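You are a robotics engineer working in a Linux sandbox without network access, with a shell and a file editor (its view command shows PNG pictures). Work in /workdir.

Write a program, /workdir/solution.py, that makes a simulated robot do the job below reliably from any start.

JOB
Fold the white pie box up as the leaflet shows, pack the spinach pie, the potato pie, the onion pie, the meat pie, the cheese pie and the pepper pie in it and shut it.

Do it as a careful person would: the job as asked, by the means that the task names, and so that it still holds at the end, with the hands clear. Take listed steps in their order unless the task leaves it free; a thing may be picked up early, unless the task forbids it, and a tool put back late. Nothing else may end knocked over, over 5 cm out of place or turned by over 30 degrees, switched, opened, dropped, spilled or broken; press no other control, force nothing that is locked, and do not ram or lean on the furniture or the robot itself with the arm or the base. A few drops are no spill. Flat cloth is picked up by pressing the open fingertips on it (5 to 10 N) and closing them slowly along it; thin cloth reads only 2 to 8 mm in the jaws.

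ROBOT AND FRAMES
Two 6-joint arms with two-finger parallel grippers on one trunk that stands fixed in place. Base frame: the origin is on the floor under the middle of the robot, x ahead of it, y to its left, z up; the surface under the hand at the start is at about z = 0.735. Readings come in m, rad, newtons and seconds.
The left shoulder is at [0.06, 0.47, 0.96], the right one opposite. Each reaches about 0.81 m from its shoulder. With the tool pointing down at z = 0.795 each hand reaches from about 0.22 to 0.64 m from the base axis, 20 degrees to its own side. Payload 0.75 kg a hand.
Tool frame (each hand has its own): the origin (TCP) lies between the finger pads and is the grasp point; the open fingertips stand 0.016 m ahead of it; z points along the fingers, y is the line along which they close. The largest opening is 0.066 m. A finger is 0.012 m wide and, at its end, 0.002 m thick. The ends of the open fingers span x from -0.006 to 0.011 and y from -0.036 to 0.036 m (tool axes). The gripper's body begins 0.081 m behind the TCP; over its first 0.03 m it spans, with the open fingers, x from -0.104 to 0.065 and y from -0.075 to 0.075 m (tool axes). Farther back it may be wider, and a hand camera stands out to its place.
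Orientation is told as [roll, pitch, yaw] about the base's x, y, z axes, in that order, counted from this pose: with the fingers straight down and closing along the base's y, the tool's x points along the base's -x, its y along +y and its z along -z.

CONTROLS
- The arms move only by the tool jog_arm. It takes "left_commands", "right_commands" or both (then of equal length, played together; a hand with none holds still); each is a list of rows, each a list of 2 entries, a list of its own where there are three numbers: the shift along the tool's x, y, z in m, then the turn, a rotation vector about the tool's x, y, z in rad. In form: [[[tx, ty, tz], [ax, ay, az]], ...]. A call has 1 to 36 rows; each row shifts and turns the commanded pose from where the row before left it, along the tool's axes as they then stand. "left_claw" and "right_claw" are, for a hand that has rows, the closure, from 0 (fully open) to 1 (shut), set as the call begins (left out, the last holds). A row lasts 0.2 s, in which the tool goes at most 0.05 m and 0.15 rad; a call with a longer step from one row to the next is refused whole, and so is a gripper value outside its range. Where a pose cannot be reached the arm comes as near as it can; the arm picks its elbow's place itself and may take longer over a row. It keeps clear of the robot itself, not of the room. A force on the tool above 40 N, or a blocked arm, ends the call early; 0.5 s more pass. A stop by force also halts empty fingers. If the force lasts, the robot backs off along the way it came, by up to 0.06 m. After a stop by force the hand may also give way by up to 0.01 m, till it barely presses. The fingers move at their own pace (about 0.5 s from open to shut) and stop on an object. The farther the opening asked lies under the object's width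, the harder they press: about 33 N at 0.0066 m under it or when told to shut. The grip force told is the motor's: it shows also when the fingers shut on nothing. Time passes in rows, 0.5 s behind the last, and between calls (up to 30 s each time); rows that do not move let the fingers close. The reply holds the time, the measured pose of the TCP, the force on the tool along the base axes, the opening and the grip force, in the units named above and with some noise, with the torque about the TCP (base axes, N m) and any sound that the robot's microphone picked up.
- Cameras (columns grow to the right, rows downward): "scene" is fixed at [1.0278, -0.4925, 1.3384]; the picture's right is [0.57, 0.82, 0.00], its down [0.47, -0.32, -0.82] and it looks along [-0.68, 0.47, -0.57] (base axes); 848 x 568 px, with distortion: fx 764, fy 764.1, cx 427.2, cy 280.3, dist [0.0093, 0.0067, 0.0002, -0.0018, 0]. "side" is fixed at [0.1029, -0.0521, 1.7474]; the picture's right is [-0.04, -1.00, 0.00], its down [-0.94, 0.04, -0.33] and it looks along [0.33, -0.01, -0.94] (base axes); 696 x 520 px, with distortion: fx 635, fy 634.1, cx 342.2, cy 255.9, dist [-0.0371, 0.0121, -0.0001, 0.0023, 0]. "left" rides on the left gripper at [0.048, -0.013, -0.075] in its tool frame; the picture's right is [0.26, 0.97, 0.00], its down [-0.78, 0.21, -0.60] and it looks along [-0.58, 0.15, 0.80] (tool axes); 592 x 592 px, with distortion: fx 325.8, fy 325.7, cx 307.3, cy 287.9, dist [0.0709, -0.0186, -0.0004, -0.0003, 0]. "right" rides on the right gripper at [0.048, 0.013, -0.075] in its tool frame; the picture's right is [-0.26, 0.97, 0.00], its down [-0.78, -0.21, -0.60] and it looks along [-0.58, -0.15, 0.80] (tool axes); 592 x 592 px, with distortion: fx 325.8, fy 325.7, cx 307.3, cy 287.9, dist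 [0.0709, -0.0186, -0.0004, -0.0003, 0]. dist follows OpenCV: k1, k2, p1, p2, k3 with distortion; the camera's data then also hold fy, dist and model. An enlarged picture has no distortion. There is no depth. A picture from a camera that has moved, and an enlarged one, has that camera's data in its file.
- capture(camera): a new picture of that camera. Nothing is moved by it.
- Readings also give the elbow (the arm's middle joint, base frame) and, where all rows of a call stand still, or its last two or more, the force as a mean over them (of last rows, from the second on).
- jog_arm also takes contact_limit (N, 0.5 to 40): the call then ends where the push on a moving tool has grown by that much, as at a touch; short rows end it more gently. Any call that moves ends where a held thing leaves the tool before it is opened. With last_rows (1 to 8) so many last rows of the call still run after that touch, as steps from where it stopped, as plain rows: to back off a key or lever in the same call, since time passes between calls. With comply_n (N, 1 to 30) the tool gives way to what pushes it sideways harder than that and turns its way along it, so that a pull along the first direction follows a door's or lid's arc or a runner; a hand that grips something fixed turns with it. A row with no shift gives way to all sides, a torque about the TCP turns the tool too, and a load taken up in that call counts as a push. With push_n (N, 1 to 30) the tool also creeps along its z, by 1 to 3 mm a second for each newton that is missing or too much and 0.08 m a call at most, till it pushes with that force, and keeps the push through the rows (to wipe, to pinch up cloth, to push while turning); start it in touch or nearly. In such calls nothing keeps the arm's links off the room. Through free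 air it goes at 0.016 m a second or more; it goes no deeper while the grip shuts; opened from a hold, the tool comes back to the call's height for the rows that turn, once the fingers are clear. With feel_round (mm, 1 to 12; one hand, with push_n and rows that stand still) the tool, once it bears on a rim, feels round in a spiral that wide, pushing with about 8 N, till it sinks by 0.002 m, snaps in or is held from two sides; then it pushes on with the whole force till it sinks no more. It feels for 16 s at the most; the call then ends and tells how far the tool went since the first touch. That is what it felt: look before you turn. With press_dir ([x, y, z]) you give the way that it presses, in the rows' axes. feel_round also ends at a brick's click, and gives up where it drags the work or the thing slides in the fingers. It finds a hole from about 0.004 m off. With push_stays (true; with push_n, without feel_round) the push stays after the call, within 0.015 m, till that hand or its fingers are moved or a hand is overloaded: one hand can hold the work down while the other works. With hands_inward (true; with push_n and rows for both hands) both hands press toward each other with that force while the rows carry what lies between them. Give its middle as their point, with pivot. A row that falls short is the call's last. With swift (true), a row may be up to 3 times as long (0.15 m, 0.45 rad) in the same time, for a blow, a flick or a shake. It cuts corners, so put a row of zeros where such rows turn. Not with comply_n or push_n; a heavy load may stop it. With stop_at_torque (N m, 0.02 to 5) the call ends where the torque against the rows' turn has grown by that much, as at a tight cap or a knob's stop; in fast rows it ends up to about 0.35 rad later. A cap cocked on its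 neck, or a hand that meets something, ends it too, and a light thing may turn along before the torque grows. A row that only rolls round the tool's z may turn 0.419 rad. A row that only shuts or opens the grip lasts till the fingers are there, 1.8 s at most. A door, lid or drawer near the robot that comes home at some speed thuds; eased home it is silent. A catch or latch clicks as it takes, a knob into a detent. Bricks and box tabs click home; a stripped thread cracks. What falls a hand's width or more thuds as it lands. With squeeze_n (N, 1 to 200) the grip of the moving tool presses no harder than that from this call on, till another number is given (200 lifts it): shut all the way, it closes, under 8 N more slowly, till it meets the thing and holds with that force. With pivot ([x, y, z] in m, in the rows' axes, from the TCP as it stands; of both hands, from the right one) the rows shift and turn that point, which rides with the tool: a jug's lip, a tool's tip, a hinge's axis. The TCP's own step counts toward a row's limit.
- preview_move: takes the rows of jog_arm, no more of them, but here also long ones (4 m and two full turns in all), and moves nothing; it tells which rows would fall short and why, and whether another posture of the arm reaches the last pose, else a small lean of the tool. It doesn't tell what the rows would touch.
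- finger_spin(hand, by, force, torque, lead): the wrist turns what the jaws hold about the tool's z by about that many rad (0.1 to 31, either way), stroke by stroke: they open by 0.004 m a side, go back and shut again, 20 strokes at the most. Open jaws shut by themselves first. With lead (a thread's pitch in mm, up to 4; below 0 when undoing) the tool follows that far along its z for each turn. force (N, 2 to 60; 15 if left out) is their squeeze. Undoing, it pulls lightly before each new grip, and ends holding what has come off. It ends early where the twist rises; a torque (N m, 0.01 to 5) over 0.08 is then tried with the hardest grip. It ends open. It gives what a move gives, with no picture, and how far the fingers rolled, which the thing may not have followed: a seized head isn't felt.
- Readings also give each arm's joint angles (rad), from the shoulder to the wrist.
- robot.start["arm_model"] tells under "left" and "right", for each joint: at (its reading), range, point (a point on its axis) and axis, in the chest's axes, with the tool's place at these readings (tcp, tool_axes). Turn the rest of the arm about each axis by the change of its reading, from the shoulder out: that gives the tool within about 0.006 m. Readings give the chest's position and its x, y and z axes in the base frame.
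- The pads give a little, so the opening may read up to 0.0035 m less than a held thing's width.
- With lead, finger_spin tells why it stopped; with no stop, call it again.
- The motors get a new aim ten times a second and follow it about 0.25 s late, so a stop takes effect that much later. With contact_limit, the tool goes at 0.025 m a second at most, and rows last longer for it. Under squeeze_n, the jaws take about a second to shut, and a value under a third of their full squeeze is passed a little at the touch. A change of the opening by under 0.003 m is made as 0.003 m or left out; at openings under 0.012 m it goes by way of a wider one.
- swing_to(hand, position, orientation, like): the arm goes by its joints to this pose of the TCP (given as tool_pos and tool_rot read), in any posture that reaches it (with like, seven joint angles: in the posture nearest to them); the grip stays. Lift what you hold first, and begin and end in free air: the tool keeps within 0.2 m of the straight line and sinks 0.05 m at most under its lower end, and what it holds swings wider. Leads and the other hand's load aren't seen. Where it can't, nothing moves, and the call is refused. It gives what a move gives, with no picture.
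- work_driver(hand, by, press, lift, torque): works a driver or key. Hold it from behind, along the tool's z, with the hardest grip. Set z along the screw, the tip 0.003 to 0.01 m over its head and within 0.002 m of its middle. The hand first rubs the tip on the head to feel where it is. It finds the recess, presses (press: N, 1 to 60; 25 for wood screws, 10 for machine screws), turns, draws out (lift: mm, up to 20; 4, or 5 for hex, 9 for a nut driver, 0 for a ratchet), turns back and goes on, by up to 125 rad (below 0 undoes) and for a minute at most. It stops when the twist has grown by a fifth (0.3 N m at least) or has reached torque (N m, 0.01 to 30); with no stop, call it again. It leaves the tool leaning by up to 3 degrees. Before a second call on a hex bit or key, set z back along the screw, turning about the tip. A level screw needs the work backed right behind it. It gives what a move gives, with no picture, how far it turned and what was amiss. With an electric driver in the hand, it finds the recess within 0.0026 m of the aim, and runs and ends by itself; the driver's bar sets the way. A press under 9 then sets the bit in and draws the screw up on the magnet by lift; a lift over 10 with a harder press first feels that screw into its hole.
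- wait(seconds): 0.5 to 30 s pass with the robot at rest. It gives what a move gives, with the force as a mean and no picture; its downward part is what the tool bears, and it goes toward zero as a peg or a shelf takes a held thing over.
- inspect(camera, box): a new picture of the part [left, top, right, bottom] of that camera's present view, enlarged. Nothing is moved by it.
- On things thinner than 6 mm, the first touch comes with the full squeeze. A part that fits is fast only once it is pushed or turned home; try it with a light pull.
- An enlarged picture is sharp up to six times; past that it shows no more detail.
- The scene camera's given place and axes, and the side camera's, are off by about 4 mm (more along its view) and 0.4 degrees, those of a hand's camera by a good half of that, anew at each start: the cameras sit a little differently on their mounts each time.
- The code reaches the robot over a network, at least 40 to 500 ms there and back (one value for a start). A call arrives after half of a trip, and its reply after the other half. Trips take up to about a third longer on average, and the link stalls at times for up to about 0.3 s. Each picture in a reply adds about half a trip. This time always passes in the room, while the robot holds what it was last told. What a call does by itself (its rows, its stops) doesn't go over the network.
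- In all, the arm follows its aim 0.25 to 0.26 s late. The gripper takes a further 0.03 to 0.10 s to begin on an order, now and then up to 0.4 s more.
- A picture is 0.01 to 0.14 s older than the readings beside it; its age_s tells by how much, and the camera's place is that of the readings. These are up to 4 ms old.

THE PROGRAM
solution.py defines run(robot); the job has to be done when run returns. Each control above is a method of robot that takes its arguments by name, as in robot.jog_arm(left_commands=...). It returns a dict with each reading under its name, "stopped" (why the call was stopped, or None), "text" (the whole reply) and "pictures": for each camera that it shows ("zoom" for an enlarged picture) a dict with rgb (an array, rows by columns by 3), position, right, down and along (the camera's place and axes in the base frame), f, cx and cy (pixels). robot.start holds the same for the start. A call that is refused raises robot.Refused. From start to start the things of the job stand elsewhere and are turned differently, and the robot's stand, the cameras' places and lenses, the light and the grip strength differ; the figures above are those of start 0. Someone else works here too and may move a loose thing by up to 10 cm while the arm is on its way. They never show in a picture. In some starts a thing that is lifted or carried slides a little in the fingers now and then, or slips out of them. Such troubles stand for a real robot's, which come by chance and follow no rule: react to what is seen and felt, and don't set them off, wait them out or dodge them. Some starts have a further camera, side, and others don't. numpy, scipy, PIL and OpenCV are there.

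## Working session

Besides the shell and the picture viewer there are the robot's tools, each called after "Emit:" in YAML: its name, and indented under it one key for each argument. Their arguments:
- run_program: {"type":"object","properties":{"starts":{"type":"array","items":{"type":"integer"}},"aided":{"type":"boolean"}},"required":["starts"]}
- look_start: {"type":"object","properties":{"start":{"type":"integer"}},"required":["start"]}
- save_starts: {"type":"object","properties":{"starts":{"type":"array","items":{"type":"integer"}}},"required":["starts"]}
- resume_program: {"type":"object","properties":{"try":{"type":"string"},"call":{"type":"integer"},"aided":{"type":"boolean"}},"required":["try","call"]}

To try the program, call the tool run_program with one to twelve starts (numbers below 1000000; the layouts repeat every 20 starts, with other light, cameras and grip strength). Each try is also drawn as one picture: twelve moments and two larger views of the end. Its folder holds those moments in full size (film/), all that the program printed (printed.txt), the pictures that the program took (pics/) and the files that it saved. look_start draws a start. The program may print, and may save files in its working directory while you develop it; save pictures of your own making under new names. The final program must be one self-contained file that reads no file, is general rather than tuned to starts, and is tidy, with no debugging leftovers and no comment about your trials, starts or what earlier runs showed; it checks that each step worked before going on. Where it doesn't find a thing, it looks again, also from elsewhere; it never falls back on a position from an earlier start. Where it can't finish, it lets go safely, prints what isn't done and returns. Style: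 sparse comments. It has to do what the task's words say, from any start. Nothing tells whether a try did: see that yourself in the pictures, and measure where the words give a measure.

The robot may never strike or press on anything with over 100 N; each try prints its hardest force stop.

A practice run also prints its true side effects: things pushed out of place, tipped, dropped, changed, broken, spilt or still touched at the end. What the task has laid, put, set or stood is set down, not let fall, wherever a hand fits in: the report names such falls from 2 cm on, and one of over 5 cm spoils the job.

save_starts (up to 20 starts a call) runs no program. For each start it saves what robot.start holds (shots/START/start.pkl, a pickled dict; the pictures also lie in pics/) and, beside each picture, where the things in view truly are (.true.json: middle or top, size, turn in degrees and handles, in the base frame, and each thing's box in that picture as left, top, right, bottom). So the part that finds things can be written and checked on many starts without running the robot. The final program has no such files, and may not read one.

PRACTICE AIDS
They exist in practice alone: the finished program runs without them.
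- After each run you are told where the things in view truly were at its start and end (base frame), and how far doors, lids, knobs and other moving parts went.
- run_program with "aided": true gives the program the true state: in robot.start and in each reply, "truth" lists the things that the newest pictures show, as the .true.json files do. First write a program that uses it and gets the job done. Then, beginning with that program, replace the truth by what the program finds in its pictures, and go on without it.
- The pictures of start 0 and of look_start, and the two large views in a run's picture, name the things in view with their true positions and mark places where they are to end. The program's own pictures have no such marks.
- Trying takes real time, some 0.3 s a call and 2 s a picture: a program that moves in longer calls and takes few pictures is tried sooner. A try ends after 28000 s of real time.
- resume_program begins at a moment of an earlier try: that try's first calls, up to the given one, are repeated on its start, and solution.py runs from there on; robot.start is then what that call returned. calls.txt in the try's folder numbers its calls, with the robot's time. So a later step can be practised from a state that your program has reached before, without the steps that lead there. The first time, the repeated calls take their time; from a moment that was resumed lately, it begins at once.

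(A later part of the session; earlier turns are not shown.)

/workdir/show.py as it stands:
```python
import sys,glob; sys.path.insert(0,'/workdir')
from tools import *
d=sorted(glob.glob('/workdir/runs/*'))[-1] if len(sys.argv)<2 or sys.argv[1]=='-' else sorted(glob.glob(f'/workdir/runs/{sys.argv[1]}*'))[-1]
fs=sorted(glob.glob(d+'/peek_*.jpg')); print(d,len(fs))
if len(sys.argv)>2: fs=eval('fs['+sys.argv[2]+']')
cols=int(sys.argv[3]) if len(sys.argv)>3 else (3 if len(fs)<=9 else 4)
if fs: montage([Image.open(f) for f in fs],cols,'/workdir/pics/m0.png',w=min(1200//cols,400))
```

View /workdir/pics/m0.png

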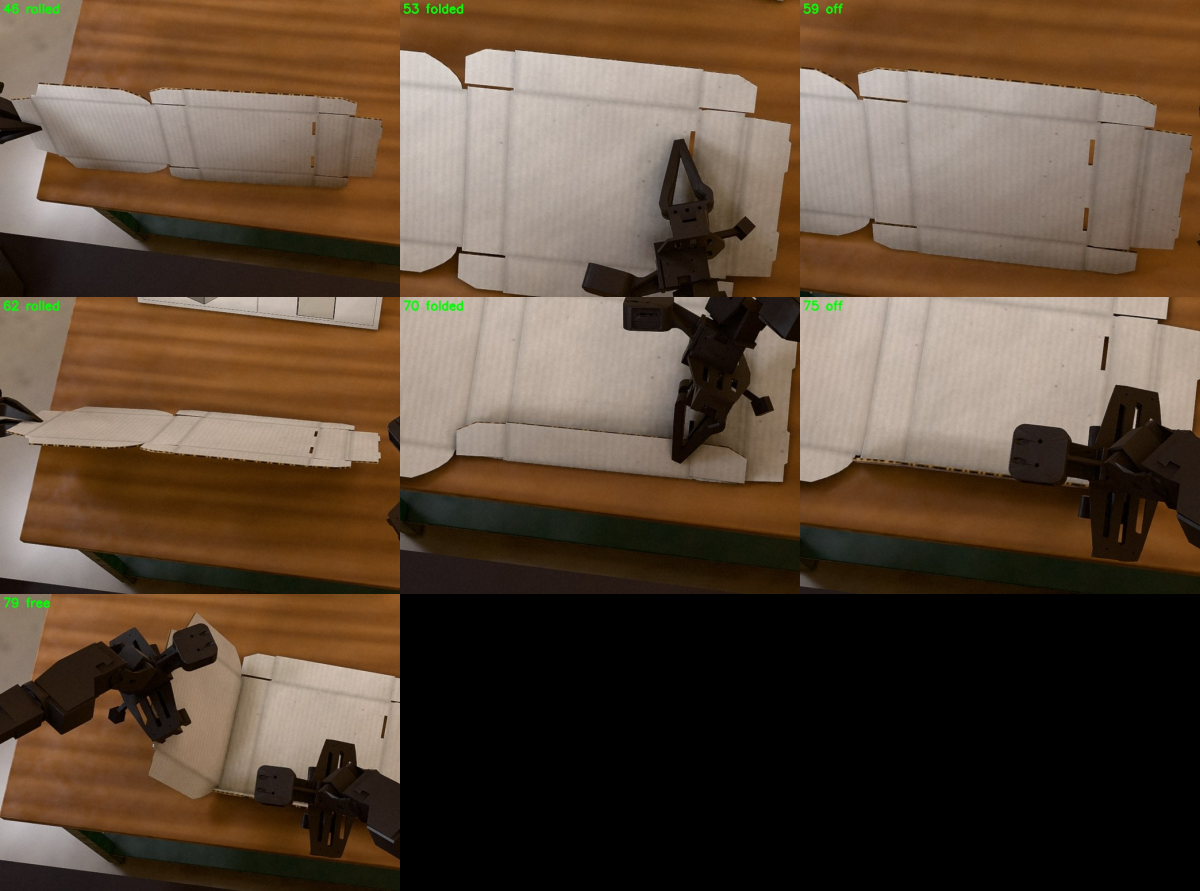

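```bash
cd /workdir && ls && wc -l src/* && cat build.sh go.sh res.sh
```

```text
__pycache__
build.sh
clear.py
dry.py
go.sh
kin.py
pics
pnp.pkl
res.sh
runs
shots
show.py
solution.py
src
start0
t_blank.py
t_cal.py
t_fing.py
t_fr2.py
t_fr3.py
t_fric.py
t_n.py
t_pnp.py
t_tr.py
tools.py
  106 src/a_core.py
  154 src/b_box.py
  115 src/c_see.py
  189 src/d_arm.py
   63 src/e_cal.py
  138 src/f_job.py
   44 src/g_fold.py
  186 src/x_dev.py
   12 src/x_exp.py
   40 src/x_exp1.py
   29 src/x_exp2.py
   14 src/x_exp3.py
   15 src/x_fric.py
 1105 total
#!/bin/bash
# build.sh [checkpoint.pkl]
cd /workdir; cat src/[a-w]_*.py src/x_dev.py > solution.py
if [ -n "$1" ]; then echo "STATE='$(base64 -w0 $1)'" >> solution.py; python3 -c "import pickle;print('call',pickle.load(open('$1','rb'))[0])"; fi
cat ${2:-src/x_exp.py} >> solution.py; python3 -m py_compile solution.py
#!/bin/bash
cd /workdir; ./build.sh "$@"; python3 dry.py 2>&1 | grep -E "^tight|^#|line .* in [a-z_]+$|Trouble:|dry ok|Error" | grep -v "dry.py" | tail -${N:-25}
#!/bin/bash
cd /workdir; tail -n ${N:-80} $(ls -d runs/* | tail -1)/log.txt | cut -c1-260; python3 show.py "$@"
```

```bash
cd /workdir && cat src/a_core.py src/b_box.py src/c_see.py
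```

```text
from itertools import product

import numpy as np
import cv2
from scipy.optimize import least_squares
from scipy.spatial.transform import Rotation as Rot

DOWN = np.diag([-1.0, 1.0, -1.0])
TIP = 0.016
EX, EY, EZ = np.eye(3)


def rotv(v):
    return cv2.Rodrigues(np.asarray(v, float))[0]


def logr(R):
    return Rot.from_matrix(R).as_rotvec()


def unit(v):
    v = np.asarray(v, float)
    return v / np.linalg.norm(v)


def pose(p, R=np.eye(3)):
    T = np.eye(4)
    T[:3, :3], T[:3, 3] = R, p
    return T


def inv(T):
    return pose(-T[:3, :3].T @ T[:3, 3], T[:3, :3].T)


def apply(T, P):
    return np.asarray(P, float) @ T[:3, :3].T + T[:3, 3]


def turn_about(point, axis, angle):
    R = rotv(np.asarray(axis, float) * angle)
    return pose(point - R @ point, R)


def up(T, height):
    return pose(EZ * height) @ T


def back(T, distance):
    return T @ pose(-EZ * distance)


def blend(A, B, s):
    return pose(A[:3, 3] + s * (B[:3, 3] - A[:3, 3]), A[:3, :3] @ rotv(s * logr(A[:3, :3].T @ B[:3, :3])))


def line(A, B, step=0.03, turn=0.12):
    n = max(np.linalg.norm(B[:3, 3] - A[:3, 3]) / step, np.linalg.norm(logr(A[:3, :3].T @ B[:3, :3])) / turn)
    n = max(1, int(np.ceil(n - 1e-9)))
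    return [blend(A, B, (i + 1) / n) for i in range(n)]


def aim(heading, lean, roll=0.0):
    """Tool axes: fingers lean from straight down toward the heading; the camera is below them at roll 0."""
    h, l, r = np.radians([heading, lean, roll])
    return rotv(EZ * h) @ rotv(-EY * l) @ DOWN @ rotv(EZ * r)


class Chain:
    """Kinematics of one arm from the robot's own description."""

    def __init__(self, model, chest):
        keep = [0, 1, 3, 4, 5, 6]
        self.keep = keep
        self.at = np.array(model['at'])[keep]
        self.range = np.array(model['range'])[keep]
        self.point = np.array(model['point'])[keep] + chest
        self.axis = np.array([unit(model['axis'][i]) for i in keep])
        u, _, vt = np.linalg.svd(np.array(model['tool_axes']).T)
        self.home = pose(np.array(model['tcp']) + chest, u @ vt)

    def frames(self, q):
        T, pts, axes = np.eye(4), [], []
        for p, a, d in zip(self.point, self.axis, q - self.at):
            pts.append(apply(T, p))
            axes.append(T[:3, :3] @ a)
            T = T @ turn_about(p, a, d)
        return T @ self.home, np.array(pts), np.array(axes)

    def fk(self, q):
        return self.frames(q)[0]

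    def jac(self, q):
        T, pts, axes = self.frames(q)
        return T, np.vstack([np.cross(axes, T[:3, 3] - pts).T, axes.T])

    def ik(self, goal, q):
        q = np.array(q, float)
        for _ in range(60):
            T, J = self.jac(q)
            e = np.r_[goal[:3, 3] - T[:3, 3], logr(goal[:3, :3] @ T[:3, :3].T)]
            if np.abs(e).max() < 1e-4:
                break
            d = J.T @ np.linalg.solve(J @ J.T + 1e-4 * np.eye(6), e)
            q = np.clip(q + d * min(1, 0.3 / np.abs(d).max()), *self.range.T)
        return q, np.abs(e).max()


# The blank, in mm: u across it, v along it toward the lid; the origin is in the middle of the floor panel.
CARD, TABLE = 0.003, 0.735


def _mirror(points):
    return [(-u, v) for u, v in reversed(points)]


def _panels():
    def both(half):
        return half + _mirror(half)

    panels = {
        'floor': (None, None, both([(91.5, -96.5), (91.5, 96.5)])),
        'front': ('floor', ((0, -96.5), (-1, 0)), both([(92.7, -140.5), (92.7, -96.5)])),
        'top': ('front', ((0, -139.5), (-1, 0)), both([(88.4, -146.3), (88.8, -140.5)])),
        'inner': ('top', ((0, -146.3), (-1, 0)), both([(85.5, -188.5), (88.4, -146.3)])),
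        'back': ('floor', ((0, 96.5), (1, 0)), both([(91.3, 96.5), (91.3, 139.7)])),
        'lid': ('back', ((0, 139.5), (1, 0)), both([(87.6, 139.7), (87.6, 322.2)])),
        'lip': ('lid', ((0, 321.5), (1, 0)), both([(81.5, 322.2), (70.3, 356.2)])),
    }
    for s in (1, -1):
        def side(points):
            return points if s > 0 else _mirror(points)
        panels['side', s] = ('floor', ((91.5 * s, 0), (0, -s)),
                             side([(91.5, -93.5), (134.4, -93.5), (134.4, 93.5), (91.5, 93.5)]))
        panels['ear', s] = (('side', s), ((0, -93.3), (-1, 0)),
                            side([(94.8, -149.7), (122.4, -149.7), (132.3, -130.2), (132.3, -93.5), (94.8, -93.5)]))
        panels['heel', s] = (('side', s), ((0, 93.3), (1, 0)),
                             side([(94.8, 93.5), (132.3, 93.5), (132.3, 123.2), (122.2, 143), (94.8, 143)]))
        panels['wing', s] = ('lid', ((86.5 * s, 0), (0, -s)),
                             side([(87.6, 146), (96, 149), (104.5, 156), (113, 167.3), (121.6, 183), (121.6, 302),
                                   (87.6, 315)]))
    out = {}
    for name, (parent, hinge, outline) in panels.items():
        if hinge:
            hinge = (np.r_[hinge[0], 0] / 1000, np.r_[hinge[1], 0.0])
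        out[name] = (parent, hinge, np.array(outline) / 1000)
    return out


PANELS = _panels()
SLOTS = [np.array([(a, -93), (a, -88.2), (b, -88.2), (b, -93)]) / 1000 for a, b in ((32.2, 68.5), (-68.5, -32.2))]
TABS = [np.array([(a, -188.5), (a + 1.5, -191.4), (b - 1.5, -191.4), (b, -188.5)]) / 1000
        for a, b in ((32.5, 68.5), (-68.5, -32.5))]


def panel_frames(angles):
    """Each panel's pose in the box frame for fold angles in degrees."""
    frames = {}
    for name, (parent, hinge, _) in PANELS.items():
        if parent is None:
            frames[name] = np.eye(4)
        else:
            frames[name] = frames[parent] @ turn_about(*hinge, np.radians(angles.get(name, 0.0)))
    return frames


def _inside(outline, xy, margin=0.0):
    edge = np.roll(outline, -1, 0) - outline
    normal = np.c_[edge[:, 1], -edge[:, 0]] / np.linalg.norm(edge, axis=1)[:, None]
    return (xy @ normal.T - (outline * normal).sum(1) < margin).all(1)


def _free_edges(step=0.004):
    """Points along the cut edges of each panel, with their outward normals."""
    out = {}
    for name, (_, _, outline) in PANELS.items():
        loops = [outline] + (SLOTS if name == 'floor' else TABS if name == 'inner' else [])
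        pts, normals = [], []
        for loop in loops:
            for a, b in zip(loop, np.roll(loop, -1, 0)):
                length = np.linalg.norm(b - a)
                n = int(round(length / step))
                for i in range(n):
                    pts.append(a + (b - a) * (i + 0.5) / n)
                    normals.append(np.array([b[1] - a[1], a[0] - b[0]]) / length)
        pts, normals = np.array(pts), np.array(normals)
        beyond = pts + 0.0004 * normals
        joined = np.any([_inside(p[2], beyond) for p in PANELS.values()] + [_inside(t, beyond) for t in TABS], 0)
        joined &= ~np.any([_inside(s[::-1], beyond) for s in SLOTS], 0)
        out[name] = (pts, normals, ~joined)
    return out


EDGES = _free_edges()


class View:
    """One picture with its lens; T is the camera's pose as the robot gives it."""

    def __init__(self, picture):
        self.rgb = picture['rgb']
        axes = np.c_[picture['right'], picture['down'], picture['along']]
        u, _, vt = np.linalg.svd(axes)
        self.T = pose(picture['position'], u @ vt)
        self.f = np.array([picture['f'], picture.get('fy', picture['f'])])
        self.c = np.array([picture['cx'], picture['cy']])
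        dist = picture.get('dist')
        self.dist = np.zeros(5) if dist is None else np.asarray(dist, float)
        self.size = np.array(self.rgb.shape[1::-1])

    def pixels(self, P):
        """Pixels of points given in the camera's frame."""
        z = np.maximum(P[..., 2], 1e-3)
        x, y = np.clip(P[..., 0] / z, -1.3, 1.3), np.clip(P[..., 1] / z, -1.3, 1.3)
        k1, k2, p1, p2, k3 = self.dist
        r2 = x * x + y * y
        g = 1 + r2 * (k1 + r2 * (k2 + r2 * k3))
        xd = x * g + 2 * p1 * x * y + p2 * (r2 + 2 * x * x)
        yd = y * g + p1 * (r2 + 2 * y * y) + 2 * p2 * x * y
        return np.stack([xd, yd], -1) * self.f + self.c

    def rays(self, px):
        K = np.array([[self.f[0], 0, self.c[0]], [0, self.f[1], self.c[1]], [0, 0, 1]])
        xy = cv2.undistortPoints(np.asarray(px, float).reshape(-1, 1, 2), K, self.dist).reshape(-1, 2)
        return np.c_[xy, np.ones(len(xy))]

    def within(self, px, margin=2):
        return ((px >= margin) & (px <= self.size - 1 - margin)).all(-1)


def sample(image, px):
    px = px.astype(np.float32)
    flat = px.reshape(-1, px.shape[-2], 2)
    out = cv2.remap(image, flat[..., 0], flat[..., 1], cv2.INTER_LINEAR, borderMode=cv2.BORDER_REPLICATE)
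    return out.reshape(px.shape[:-1] + image.shape[2:])


CORNERS = {name: np.array([[u, v, z] for u, v in outline for z in (-CARD / 2, CARD / 2)])
           for name, (_, _, outline) in PANELS.items()}


def placed(state):
    """Each panel's pose in the room, the box resting on the table.

    A state holds x and y in m and, in degrees, yaw, roll (far side up), pitch (front up) and the folds."""
    yaw, roll, pitch = np.radians([state.get(key, 0.0) for key in ('yaw', 'roll', 'pitch')])
    T = pose([state['x'], state['y'], 0], rotv(EZ * yaw) @ rotv(-EY * roll) @ rotv(-EX * pitch))
    frames = {name: T @ F for name, F in panel_frames(state).items()}
    lowest = min(apply(F, CORNERS[name])[:, 2].min() for name, F in frames.items())
    return {name: pose(EZ * (TABLE - lowest + state.get('rise', 0.0))) @ F for name, F in frames.items()}


def between(a, b, s):
    return {**a, **{key: a.get(key, 0.0) + s * (value - a.get(key, 0.0)) for key, value in b.items()}}


def crease(name, along=0.0):
    """A frame on a panel's crease, in the panel's own: x runs to its free edge, z out of its inner face."""
    point, axis = PANELS[name][1]
    return pose(point + np.abs(axis) * along / 1000, np.c_[np.cross(-axis, EZ), -axis, EZ])


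def edge_peaks(strength, steps):
    """Sub-pixel place and height of the strongest response in each row."""
    k = np.clip(strength.argmax(1), 1, strength.shape[1] - 2)
    i = np.arange(len(k))
    a, b, c = strength[i, k - 1], strength[i, k], strength[i, k + 1]
    shift = np.clip(0.5 * (a - c) / np.minimum(a - 2 * b + c, -1e-6), -1, 1)
    return steps[k] + shift * (steps[1] - steps[0]), b


def finger_edges(opening):
    """Points on the outline that the fingers show to their own camera, and the outline's direction there."""
    pts, along = [], []
    near, far = np.array([0.0079, opening / 2, TIP]), np.array([-0.0016, opening / 2, TIP])
    for s in (-1, 1):
        for start, way, spread, flip in ((near, -EX, np.linspace(0.0015, 0.008, 7), 1),
                                         (far, np.array([-0.357, 0.096, -1]), np.linspace(0.002, 0.035, 12), 1),
                                         (near + 0.0031 * EY, np.array([0.201, 0.438, -1]),
                                          np.linspace(0.002, 0.025, 10), -1)):
            pts += [(start + way * t) * [1, s, 1] for t in spread]
            along += [way * [1, s, 1] * flip * s] * len(spread)
    return np.array(pts), np.array(along)


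def fit_mount(views, mount, opening):
    """Corrects the camera's place on the hand by where the open fingers appear."""
    P, along = finger_edges(opening)
    X, t = inv(mount), np.zeros(3)
    images = [cv2.GaussianBlur(v.rgb[..., 0].astype(np.float32), (0, 0), 0.7) for v in views]
    for reach in (22, 14, 8, 4, 3):
        px = views[0].pixels(apply(X, P + t))
        d = views[0].pixels(apply(X, P + t + along * 0.0005)) - px
        n = np.c_[-d[:, 1], d[:, 0]] / np.linalg.norm(d, axis=1)[:, None]
        steps = np.arange(-reach - 1, reach + 1.1, 0.5)
        found = []
        for image in images:
            profile = np.minimum(sample(image, px[:, None] + steps[:, None] * n[:, None]), 200)
            rise = (profile[:, 4:] - profile[:, :-4]) * (profile[:, :-4].min(1, keepdims=True) < 80)
            found.append(edge_peaks(rise * np.clip((130 - profile[:, :-4]) / 30, 0, 1), steps[2:-2]))

        def misfit(x):
            moved = ((views[0].pixels(apply(X, P + x)) - px) * n).sum(1)
            return np.r_[np.concatenate([(moved - at)[height > 20] for at, height in found]), x / 0.01]
        t = least_squares(misfit, t, loss='cauchy', f_scale=max(0.4, reach / 6), x_scale=0.001).x
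    return pose(-t) @ mount


def card_votes(view, camera, P):
    """+1 where the points P look like white card, -1 where like wood, 0 where hidden or unseen."""
    Q = apply(inv(camera), P)
    px = view.pixels(Q)
    rgb = sample(cv2.GaussianBlur(view.rgb, (0, 0), 1), px).astype(np.float32) + 4
    vote = np.clip((0.72 - np.log(rgb[..., 0] / rgb[..., 2])) / 0.2, -1, 1)
    lit = np.where(vote > 0, np.clip((rgb[..., 1] - 85) / 30, 0, 1), np.clip((rgb[..., 0] - 65) / 25, 0, 1))
    return vote * lit * (view.within(px) & (Q[..., 2] > 0.03))


def find_blank(views, table):
    """Rough place of the flat blank from (view, camera pose) pairs, and how well it matches (0 to 1)."""
    cell, half = 0.005, 80
    xs, ys = np.arange(-0.25, 1.1, cell), np.arange(-0.7, 0.85, cell)
    P = np.stack(list(np.meshgrid(xs, ys)) + [np.full((len(ys), len(xs)), table + CARD)], -1)
    votes = np.clip(sum(card_votes(v, T, P) for v, T in views), -1, 1).astype(np.float32)
    best = (-1.0, None)
    for yaw in np.radians(np.arange(-180, 180, 3)):
        R = rotv(EZ * yaw)[:2, :2]
        shape = np.zeros((2 * half + 1,) * 2, np.uint8)
        for _, _, outline in PANELS.values():
            cv2.fillConvexPoly(shape, np.round((outline @ R.T / cell + half) * 16).astype(np.int32), 1, shift=4)
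        disc = cv2.getStructuringElement(cv2.MORPH_ELLIPSE, (11, 11))
        ring, core = cv2.dilate(shape, disc) - shape, cv2.erode(shape, disc)
        kernel = (shape - 0.7 * core - ring).astype(np.float32)
        _, score, _, (i, j) = cv2.minMaxLoc(cv2.matchTemplate(votes, kernel, cv2.TM_CCORR))
        score /= np.abs(kernel).sum()
        if score > best[0]:
            best = (score, pose([xs[i + half], ys[j + half], table + CARD / 2], rotv(EZ * yaw)))
    return best[1], best[0]


FLAT_POINTS = np.vstack([np.c_[p[cut], np.full(cut.sum(), CARD / 2)] for p, _, cut in EDGES.values()])
FLAT_NORMALS = np.vstack([np.c_[n[cut], np.zeros(cut.sum())] for _, n, cut in EDGES.values()])


def image_normals(view, Q, along, outward):
    px = view.pixels(Q)
    d = view.pixels(Q + 0.0005 * along) - px
    n = np.c_[d[:, 1], -d[:, 0]] / (np.linalg.norm(d, axis=1)[:, None] + 1e-9)
    return px, n * np.where(((view.pixels(Q + 0.0005 * outward) - px) * n).sum(1) < 0, -1, 1)[:, None]


def fit_flat(view, C, reaches=(40, 30, 20, 12, 8, 5, 4, 3)):
    """Fits C, the flat blank's pose in the camera's frame, to its outline; also gives the matched edge points."""
    image = cv2.GaussianBlur(view.rgb.astype(np.float32), (0, 0), 0.7)
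    for reach in reaches:
        Q = apply(C, FLAT_POINTS)
        px, n = image_normals(view, Q, np.cross(EZ, FLAT_NORMALS) @ C[:3, :3].T, FLAT_NORMALS @ C[:3, :3].T)
        steps = np.arange(-reach - 3, reach + 3.1, 0.5)
        profile = sample(image, px[:, None] + steps[:, None] * n[:, None])
        beyond = profile[:, np.minimum(np.arange(len(steps) - 4) + 10, len(steps) - 1)]
        wood = (beyond[..., 0] > (55 if reach > 5 else 42)) & (beyond[..., 0] > 1.45 * beyond[..., 2])
        drop = (profile[:, :-4, 2] - profile[:, 4:, 2]) * (1 - 0.3 * np.abs(steps[2:-2]) / reach)
        at, height = edge_peaks(drop * (wood | (reach < 6) & (beyond[..., 0] > 60)), steps[2:-2])
        target = px + at[:, None] * n
        ok = (height > 22) & view.within(target, 4) & view.within(px, 4) & (Q[:, 2] > 0.03)
        P, target, n = FLAT_POINTS[ok], target[ok], n[ok]

        def misfit(x):
            moved = view.pixels(apply(pose(x[:3], rotv(x[3:])) @ C, P))
            return np.r_[((moved - target) * n).sum(1), x[:3] * (reach * 100 if reach > 8 else 50), x[3:] * 10]
        fit = least_squares(misfit, np.zeros(6), loss='cauchy', f_scale=max(0.6, reach / 5),
                            x_scale=[0.001] * 3 + [0.005] * 3, max_nfev=15)
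        C = pose(fit.x[:3], rotv(fit.x[3:])) @ C
    good = np.abs(fit.fun[:-6]) < 1.0
    return C, (P[good], target[good], n[good]), good.mean() if len(good) else 0.0
```

```bash
cd /workdir && cat src/d_arm.py src/e_cal.py src/f_job.py
```

```text
STIFFNESS = np.array([140.0, 265.0, 227.0, 10.0, 37.0, 10.0])


# By how much a joint trails its aim: a bias, its friction, and the growth of both with the hand's reach.
LAG = np.array([[0, 2.3, 0, 0], [-8, 20, -48, 26], [0, 6.7, 0, 0], [0, 3, 0, 0], [0, 3.8, 0, 0], [0, 3, 0, 0]]) / 1000
LAG_SPREAD = np.array([[1.5, 0.6, 0, 0], [5, 1.5, 20, 4], [4, 0.7, 15, 0], [8, 0.5, 0, 0], [4, 0.6, 0, 0], [8, 0.5, 0, 0]]) / 1000


class Trouble(Exception):
    pass


class Arm:
    """One arm: its command, what it reads, where it truly is, and the friction by which it trails."""

    def __init__(self, name, start):
        self.name = name
        self.chain = Chain(start['arm_model'][name], np.array(start['chest position']))
        self.offset, self.base, self.hand = np.zeros(6), np.eye(4), np.eye(4)
        self.lag, self.lag_cov = LAG.copy(), np.array([np.diag(s) ** 2 for s in LAG_SPREAD])
        self.heading, self.touch = np.zeros(6), TIP * EZ
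        self.take(start)
        self.cmd, self.q_cmd, self.q_goal = self.read.copy(), self.q.copy(), self.q.copy()
        self.mount = inv(self.read) @ View(start['pictures'][name]).T

    def take(self, reply):
        self.read = pose(reply[self.name + '_tool_pos'],
                         Rot.from_euler('xyz', reply[self.name + '_tool_rot']).as_matrix() @ DOWN)
        self.q = self.chain.ik(self.read, np.array(reply[self.name + '_joint angles'])[self.chain.keep])[0]
        self.opening = reply[self.name + '_opening']

    def true(self, q):
        return self.base @ self.chain.fk(q + self.offset) @ self.hand

    @property
    def at(self):
        return self.true(self.q)

    @property
    def goal(self):
        return self.true(self.q_goal)

    @property
    def camera(self):
        return self.at @ self.mount

    def set_errors(self, x):
        self.offset, self.base, self.hand = x[:6], pose(x[6:9], rotv(x[9:12])), pose(x[12:15], rotv(x[15:18]))

    def solve(self, T, q):
        q, miss = self.chain.ik(inv(self.base) @ T @ inv(self.hand), q + self.offset)
        return q - self.offset, miss

    def posture(self, T):
        """Joint angles for a pose with the elbow up and the wrist bent down; None if there are none."""
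        for twist, roll in product((0.0, 1.4, -1.4), (0.0, 2.0, -2.0)):
            q, miss = self.solve(T, np.array([0.7, 0.6, 1.4, twist, 1.0, roll]))
            if miss < 0.001 and q[4] > 0:
                return q
        return None

    def joints(self, path):
        """Joint angles along a path of true poses."""
        out, q = [], self.q_goal
        for T in path:
            q, miss = self.solve(T, q)
            if miss > 0.004:
                raise Trouble(f'the {self.name} hand cannot reach {T[:3, 3].round(3).tolist()} {q.round(2).tolist()}')
            out.append(q)
        return out

    def aims(self, qs, forces):
        """Joint aims that lead each moving joint by its friction, and by the force that the fingertips are to give."""
        out = []
        for q, force in zip(qs, forces):
            self.heading = np.clip(self.heading + (q - self.q_goal) / 0.001, -1, 1)
            self.q_goal, self.force = q, np.asarray(force, float)
            T, J = self.chain.jac(q)
            give = J.T @ np.r_[force, np.cross(T[:3, :3] @ self.touch, force)] / STIFFNESS
            if force[2] < -1:
                self.heading[1:3] = np.sign(give[1:3])
            out.append(q + (self.lag * self.lag_terms(J)).sum(1) + give)
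        return out

    def lag_terms(self, J):
        reach = -J[2, 1] - 0.48
        return np.c_[np.ones(6), self.heading, np.full(6, reach), self.heading * reach]

    def learn(self):
        """Updates the friction estimate after a move through free air."""
        for j, h in enumerate(self.lag_terms(self.chain.jac(self.q)[1])):
            P = self.lag_cov[j] + np.diag([LAG_SPREAD[j, 0] * 0.35, 0, 0, 0]) ** 2
            noise = 0.002 if abs(self.moved[j]) > 0.003 else 0.002 + self.lag[j, 1]
            gain = P @ h / (h @ P @ h + noise ** 2)
            self.lag[j] += gain * np.clip(self.q_cmd[j] - self.q[j] - h @ self.lag[j], -0.03, 0.03)
            self.lag_cov[j] = P - np.outer(gain, h @ P)


def padded(items, count):
    return items + [items[-1]] * (count - len(items))


class Rig:
    """Both arms, moved in true poses."""

    def __init__(self, robot):
        self.robot = robot
        self.left, self.right = Arm('left', robot.start), Arm('right', robot.start)
        self.arms = (self.left, self.right)
        self.reply = robot.start

    def take(self, reply):
        self.reply = reply
        for arm in self.arms:
            arm.take(reply)

    def play(self, joints, claws=None, forces=None, free=True, rest=1, **options):
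        """Plays lists of joint angles, one a row, for one arm or both."""
        count = max(len(qs) for qs in joints.values())
        aims, before = {}, {arm: arm.q for arm in joints}
        for arm, qs in joints.items():
            push = list(np.reshape((forces or {}).get(arm, np.zeros(3)), (-1, 3)))
            aims[arm] = [arm.q_cmd] + arm.aims(padded(qs, count + rest), padded(push, count + rest))
        rows = {arm: [] for arm in joints}
        for i in range(count + rest):
            parts = 1
            for arm, qs in aims.items():
                D = inv(arm.chain.fk(qs[i])) @ arm.chain.fk(qs[i + 1])
                parts = max(parts, np.linalg.norm(D[:3, 3]) / 0.045, np.linalg.norm(logr(D[:3, :3])) / 0.135)
            parts = int(np.ceil(parts))
            for arm, qs in aims.items():
                for k in range(parts):
                    arm.q_cmd = qs[i] + (qs[i + 1] - qs[i]) * (k + 1) / parts
                    T = arm.chain.fk(arm.q_cmd)
                    D, arm.cmd = inv(arm.cmd) @ T, T
                    rows[arm].append([D[:3, 3].tolist(), logr(D[:3, :3]).tolist()])
        for first in range(0, max(len(r) for r in rows.values()), 36):
            call = {arm.name + '_commands': r[first:first + 36] for arm, r in rows.items()}
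            call.update({arm.name + '_claw': float(c) for arm, c in (claws or {}).items()})
            self.take(self.robot.jog_arm(**call, **options))
            if 'out of reach' in self.reply['text']:
                log('short:', self.reply['text'][:300])
            if self.reply['stopped']:
                log('stopped:', str(self.reply['stopped'])[:90], self.reply['text'][:300])
                for arm in joints:
                    arm.cmd, arm.q_cmd, arm.q_goal = arm.read.copy(), arm.q.copy(), arm.q.copy()
                    arm.lag_cov[:, 0, 0] += 0.006 ** 2
                return False
        if free and not forces:
            for arm in joints:
                arm.moved = arm.q - before[arm]
                arm.learn()
        return True

    def follow(self, paths, **options):
        return self.play({arm: arm.joints(path) for arm, path in paths.items()}, **options)

    def go(self, arm, *stops, step=0.03, claw=None, force=None, **options):
        """Moves one hand in straight lines through the given poses."""
        path, T = [], arm.goal
        for stop in stops:
            path += line(T, stop, step, min(0.12, step * 8))
            T = stop
        return self.follow({arm: path}, claws=None if claw is None else {arm: claw},
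                           forces=None if force is None else {arm: force}, **options)

    def swing(self, goals, claws=None, rest=1):
        """Moves hands to poses by their joints; for free air."""
        ends = {arm: arm.posture(T) for arm, T in goals.items()}
        for arm, q in ends.items():
            if q is None:
                raise Trouble(f'the {arm.name} hand cannot reach {np.round(goals[arm][:3, 3], 3)}')
        n = max(int(np.max(np.abs(q - arm.q_goal) / [0.06, 0.06, 0.08, 0.12, 0.12, 0.12])) + 1 for arm, q in ends.items())
        return self.play({arm: list(np.linspace(arm.q_goal, q, n + 1)[1:]) for arm, q in ends.items()}, claws, rest=rest)

    def settle(self, arm, T, within=0.0012, tries=3):
        for _ in range(tries):
            if np.linalg.norm(arm.at[:3, 3] - T[:3, 3]) < within:
                break
            arm.q_goal = arm.q.copy()
            self.go(arm, T, step=0.01)

    def grip(self, arm, claw, rows=3, **options):
        return self.play({arm: [arm.q_goal] * rows}, claws={arm: claw}, free=False, rest=0, **options)

    def picture(self, name):
        return View(self.robot.capture(camera=name)['pictures'][name])


ERROR_SPREAD = np.array([0.03, 0.03, 0.03, 0.07, 0.07, 0.07] + [0.006] * 3 + [0.008] * 3 + [0.0004] * 3 + [0.004] * 3)


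def flat_pose(x, y, yaw):
    return pose([x, y, TABLE + CARD / 2], rotv(EZ * yaw))


def yaw_of(T):
    return np.arctan2(T[1, 0], T[0, 0])


class Survey:
    """Finds the arms' errors, and the blank's place, from the hands' pictures of the flat blank."""

    def __init__(self, arms):
        self.arms = arms
        self.errors = {arm: np.zeros(len(ERROR_SPREAD)) for arm in arms}
        self.places, self.shots = [], []

    def moved(self, box):
        self.places.append(np.array([box[0, 3], box[1, 3], yaw_of(box)]))

    @property
    def box(self):
        return flat_pose(*self.places[-1])

    def add(self, arm, view, guess, reaches):
        """Takes a picture in if the outline fits it; gives the blank's pose in the camera's frame, or None."""
        C, (P, target, n), share = fit_flat(view, inv(arm.camera) @ guess, reaches)
        if share < 0.85 or len(P) < 80:
            return None

        def misfit(x):
            return ((view.pixels(apply(C @ pose(x[:3], rotv(x[3:])), P)) - target) * n).sum(1)
        J = np.array([misfit(1e-5 * e) - misfit(-1e-5 * e) for e in np.eye(6)]).T / 2e-5
        centre = apply(inv(C), np.zeros(3))
        A = np.block([[np.eye(3), np.cross(np.eye(3), centre).T * -1], [np.zeros((3, 3)), np.eye(3)]])
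        cov = np.linalg.inv(J.T @ J + np.eye(6)) + A @ np.diag([0.0005] * 3 + [0.002] * 3) ** 2 @ A.T
        self.shots.append((arm, arm.q.copy(), len(self.places) - 1, C, np.linalg.cholesky(np.linalg.inv(cov)).T))
        return C

    def solve(self):
        size = len(ERROR_SPREAD)

        def unpack(x):
            for i, arm in enumerate(self.arms):
                self.errors[arm] = x[i * size:(i + 1) * size] * ERROR_SPREAD
                arm.set_errors(self.errors[arm])
            return x[2 * size:].reshape(-1, 3)

        def misfit(x):
            places = unpack(x)
            out = [x[:2 * size], (places - self.places).ravel()]
            for arm, q, place, C, weight in self.shots:
                D = inv(arm.true(q) @ arm.mount @ C) @ flat_pose(*places[place])
                out.append(weight @ np.r_[D[:3, 3], logr(D[:3, :3])])
            return np.concatenate(out)
        x = np.r_[np.concatenate([self.errors[arm] / ERROR_SPREAD for arm in self.arms]), np.ravel(self.places)]
        fit = least_squares(misfit, x, loss='soft_l1', f_scale=2.5, x_scale='jac', max_nfev=15)
        self.places = list(unpack(fit.x))
        return np.sqrt(np.mean(fit.fun[len(x):] ** 2))


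FINGER = np.array([0.0031, 0.0, TIP])
PARK = {'left': pose([0.33, 0.36, 0.98], aim(-40, 0)), 'right': pose([0.33, -0.33, 0.98], aim(40, 0))}




def finger_points(opening, length=0.06):
    """Points on the edges of both fingers, in the tool's frame."""
    t = np.arange(0, length, 0.002)
    return np.vstack([np.c_[x, s * y, TIP - t] for s in (-1, 1) for x in (-0.0016 - 0.357 * t, 0.0079 + 0.2 * t)
                      for y in (opening / 2 + 0.096 * t, opening / 2 + 0.002 + 0.44 * t)])


def lowest_point(R, opening):
    """The middle of the fingertips' lowest edge."""
    P = finger_points(opening, 0.001)
    height = P @ R[2]
    return P[height < height.min() + 0.0005].mean(0)


class Job:
    def __init__(self, robot):
        self.rig = Rig(robot)
        self.left, self.right = self.rig.arms
        self.fixed = {name: View(p) for name, p in robot.start['pictures'].items() if name in ('scene', 'side')}
        self.survey = Survey(self.rig.arms)
        self.state, self.held = {}, {}

    @property
    def box(self):
        return placed(self.state)['floor']

    def lies_at(self, T):
        self.state.update(x=T[0, 3], y=T[1, 3], yaw=np.degrees(yaw_of(T)))

    def calibrate(self):
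        rig, survey = self.rig, self.survey
        views = [View(p) for p in rig.robot.start['pictures'].values()]
        self.lies_at(find_blank([(v, v.T) for v in views], TABLE)[0])
        survey.moved(self.box)
        for arm, s, other in ((self.left, 1, self.right), (self.right, -1, self.left)):
            rig.swing({other: PARK[other.name]})
            seen = []
            x0, y0 = min(self.box[0, 3], 0.45), self.box[1, 3] if s > 0 else min(self.box[1, 3] - 0.04, 0.0)
            for x, y, z, heading, lean, roll in ((-0.09, 0.02, 0.95, -15, 5, 0), (-0.06, 0.07, 0.88, -10, 15, 0),
                                                 (-0.02, 0.02, 0.86, -50, 20, -100), (0.03, -0.03, 0.87, -70, 25, -160),
                                                 (0.05, 0.0, 0.86, -70, 30, -30), (-0.02, 0.0, 0.86, -90, 25, 0),
                                                 (-0.06, 0.08, 0.87, -125, 20, 20)):
                rig.swing({arm: pose([x0 + x, y0 + y * s, z], aim(heading * s, lean, roll * s))}, rest=2)
                view = rig.picture(arm.name)
                seen.append(view)
                if len(seen) == 1:
                    arm.mount = fit_mount(seen, inv(arm.read) @ view.T, arm.opening)
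                    guess = find_blank([(view, arm.camera)], TABLE)[0]
                else:
                    guess = survey.box
                if survey.add(arm, view, guess, (30, 20, 12, 8, 5, 4, 3)) is not None:
                    rms = survey.solve()
                    log(arm.name, len(survey.shots), round(rms, 2), survey.places[-1] * [1000, 1000, 57.3])
            arm.mount = fit_mount(seen, arm.mount, arm.opening)
            survey.solve()
            log(arm.name, survey.errors[arm] * 1000)
        self.lies_at(survey.box)

    def tip(self, u, v, z, R, point=FINGER):
        """The tool pose that puts a point of the fingers at (u, v) on the box and z over the table, in mm."""
        R = self.box[:3, :3] @ R
        return pose(apply(self.box, [u / 1000, v / 1000, z / 1000 - CARD / 2]) - R @ point, R)

    def where(self, arm, point=FINGER):
        return (apply(inv(self.box), apply(arm.at, point)) + [0, 0, CARD / 2]) * 1000

    def move(self, *changes, pace=1.0, **options):
        """Takes the box through the given states; each hand that holds a panel goes with it."""
        paths = {arm: [] for arm in self.held}
        for change in changes:
            start = self.state

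            def hands(s):
                frames = placed(between(start, change, s))
                return {arm: frames[panel] @ local for arm, (panel, local) in self.held.items()}
            probes = [hands(s) for s in np.linspace(0, 1, 5)]
            count = max(sum(len(line(a[arm], b[arm], 0.003, 0.022)) for a, b in zip(probes, probes[1:])) for arm in paths)
            count = int(np.ceil(count / 5 / pace))
            for i in range(count):
                for arm, T in hands((i + 1) / count).items():
                    paths[arm].append(T)
            self.state = between(start, change, 1)
        return self.rig.follow(paths, free=False, **options)

    def clasp(self, name, along, radius, skew=0.0, flip=1):
        """A tool pose on a panel: the fingers on both faces, pointing at its crease from radius mm."""
        R = rotv(EZ * np.radians(skew)) @ np.c_[-flip * EY, flip * EZ, -EX]
        return crease(name, along) @ pose(EX * radius / 1000 - R @ FINGER, R)

    def take(self, arm, name, local, bent=0.0, opening=0.052, standoff=0.055, via=()):
        """Grips a panel by its faces, which bends it by the given angle."""
        rig, state = self.rig, {**self.state, name: self.state.get(name, 0.0) + bent}
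        T = placed({**state, 'rise': 0})[name] @ local
        for stop in via:
            rig.swing({arm: stop}, rest=0)
        rig.swing({arm: back(T, standoff)}, claws={arm: 1 - opening / 0.066})
        snap(self, arm, f'take {name}')
        rig.go(arm, T, step=0.015)
        rig.grip(arm, 1)
        log('take', name, arm.opening)
        self.state, self.held[arm] = state, (name, local)

    def let_go(self, arm, opening=0.03, standoff=0.055):
        del self.held[arm]
        self.rig.grip(arm, 1 - opening / 0.066, rows=2)
        self.rig.go(arm, back(arm.goal, standoff), step=0.018)

    def press(self, spots, force):
        """Sets fingertips on the flat card, at (u, v, tool axes) for each hand, and presses."""
        rig = self.rig
        at = {arm: self.tip(u, v, 3, self.box[:3, :3].T @ R, lowest_point(R, 0.03)) for arm, (u, v, R) in spots.items()}
        rig.swing({arm: up(T, 0.075) for arm, T in at.items()}, claws={arm: 1 - 0.03 / 0.066 for arm in at})
        rig.follow({arm: line(arm.goal, up(T, 0.012), 0.022) + line(up(T, 0.012), T, 0.005) for arm, T in at.items()}, free=False)
        rig.follow({arm: [T] * 2 for arm, T in at.items()}, forces={arm: -EZ * force for arm in at})

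    def lift(self, *arms):
        self.rig.follow({arm: line(arm.goal, up(arm.goal, 0.08), 0.022) for arm in arms}, free=False)

    def drag(self, x, y):
        """Slides the flat blank square to a new place under the fingertips of both hands."""
        spots = {self.right: (-40, -130, aim(50, 15)), self.left: (30, 170, aim(-35, 10))}
        self.press(spots, 6)
        local = {arm: apply(inv(self.box), arm.goal[:3, 3]) for arm in spots}
        goal = flat_pose(x, y, 0)
        way = line(self.box, goal, 0.014, 0.045)
        pull = 3 * unit(goal[:3, 3] - self.box[:3, 3] + 1e-9) - 6 * EZ
        self.rig.follow({arm: [pose(apply(B, local[arm]), spots[arm][2]) for B in way] for arm in spots},
                        forces={arm: pull for arm in spots})
        self.lies_at(goal)
        self.lift(*spots)
```

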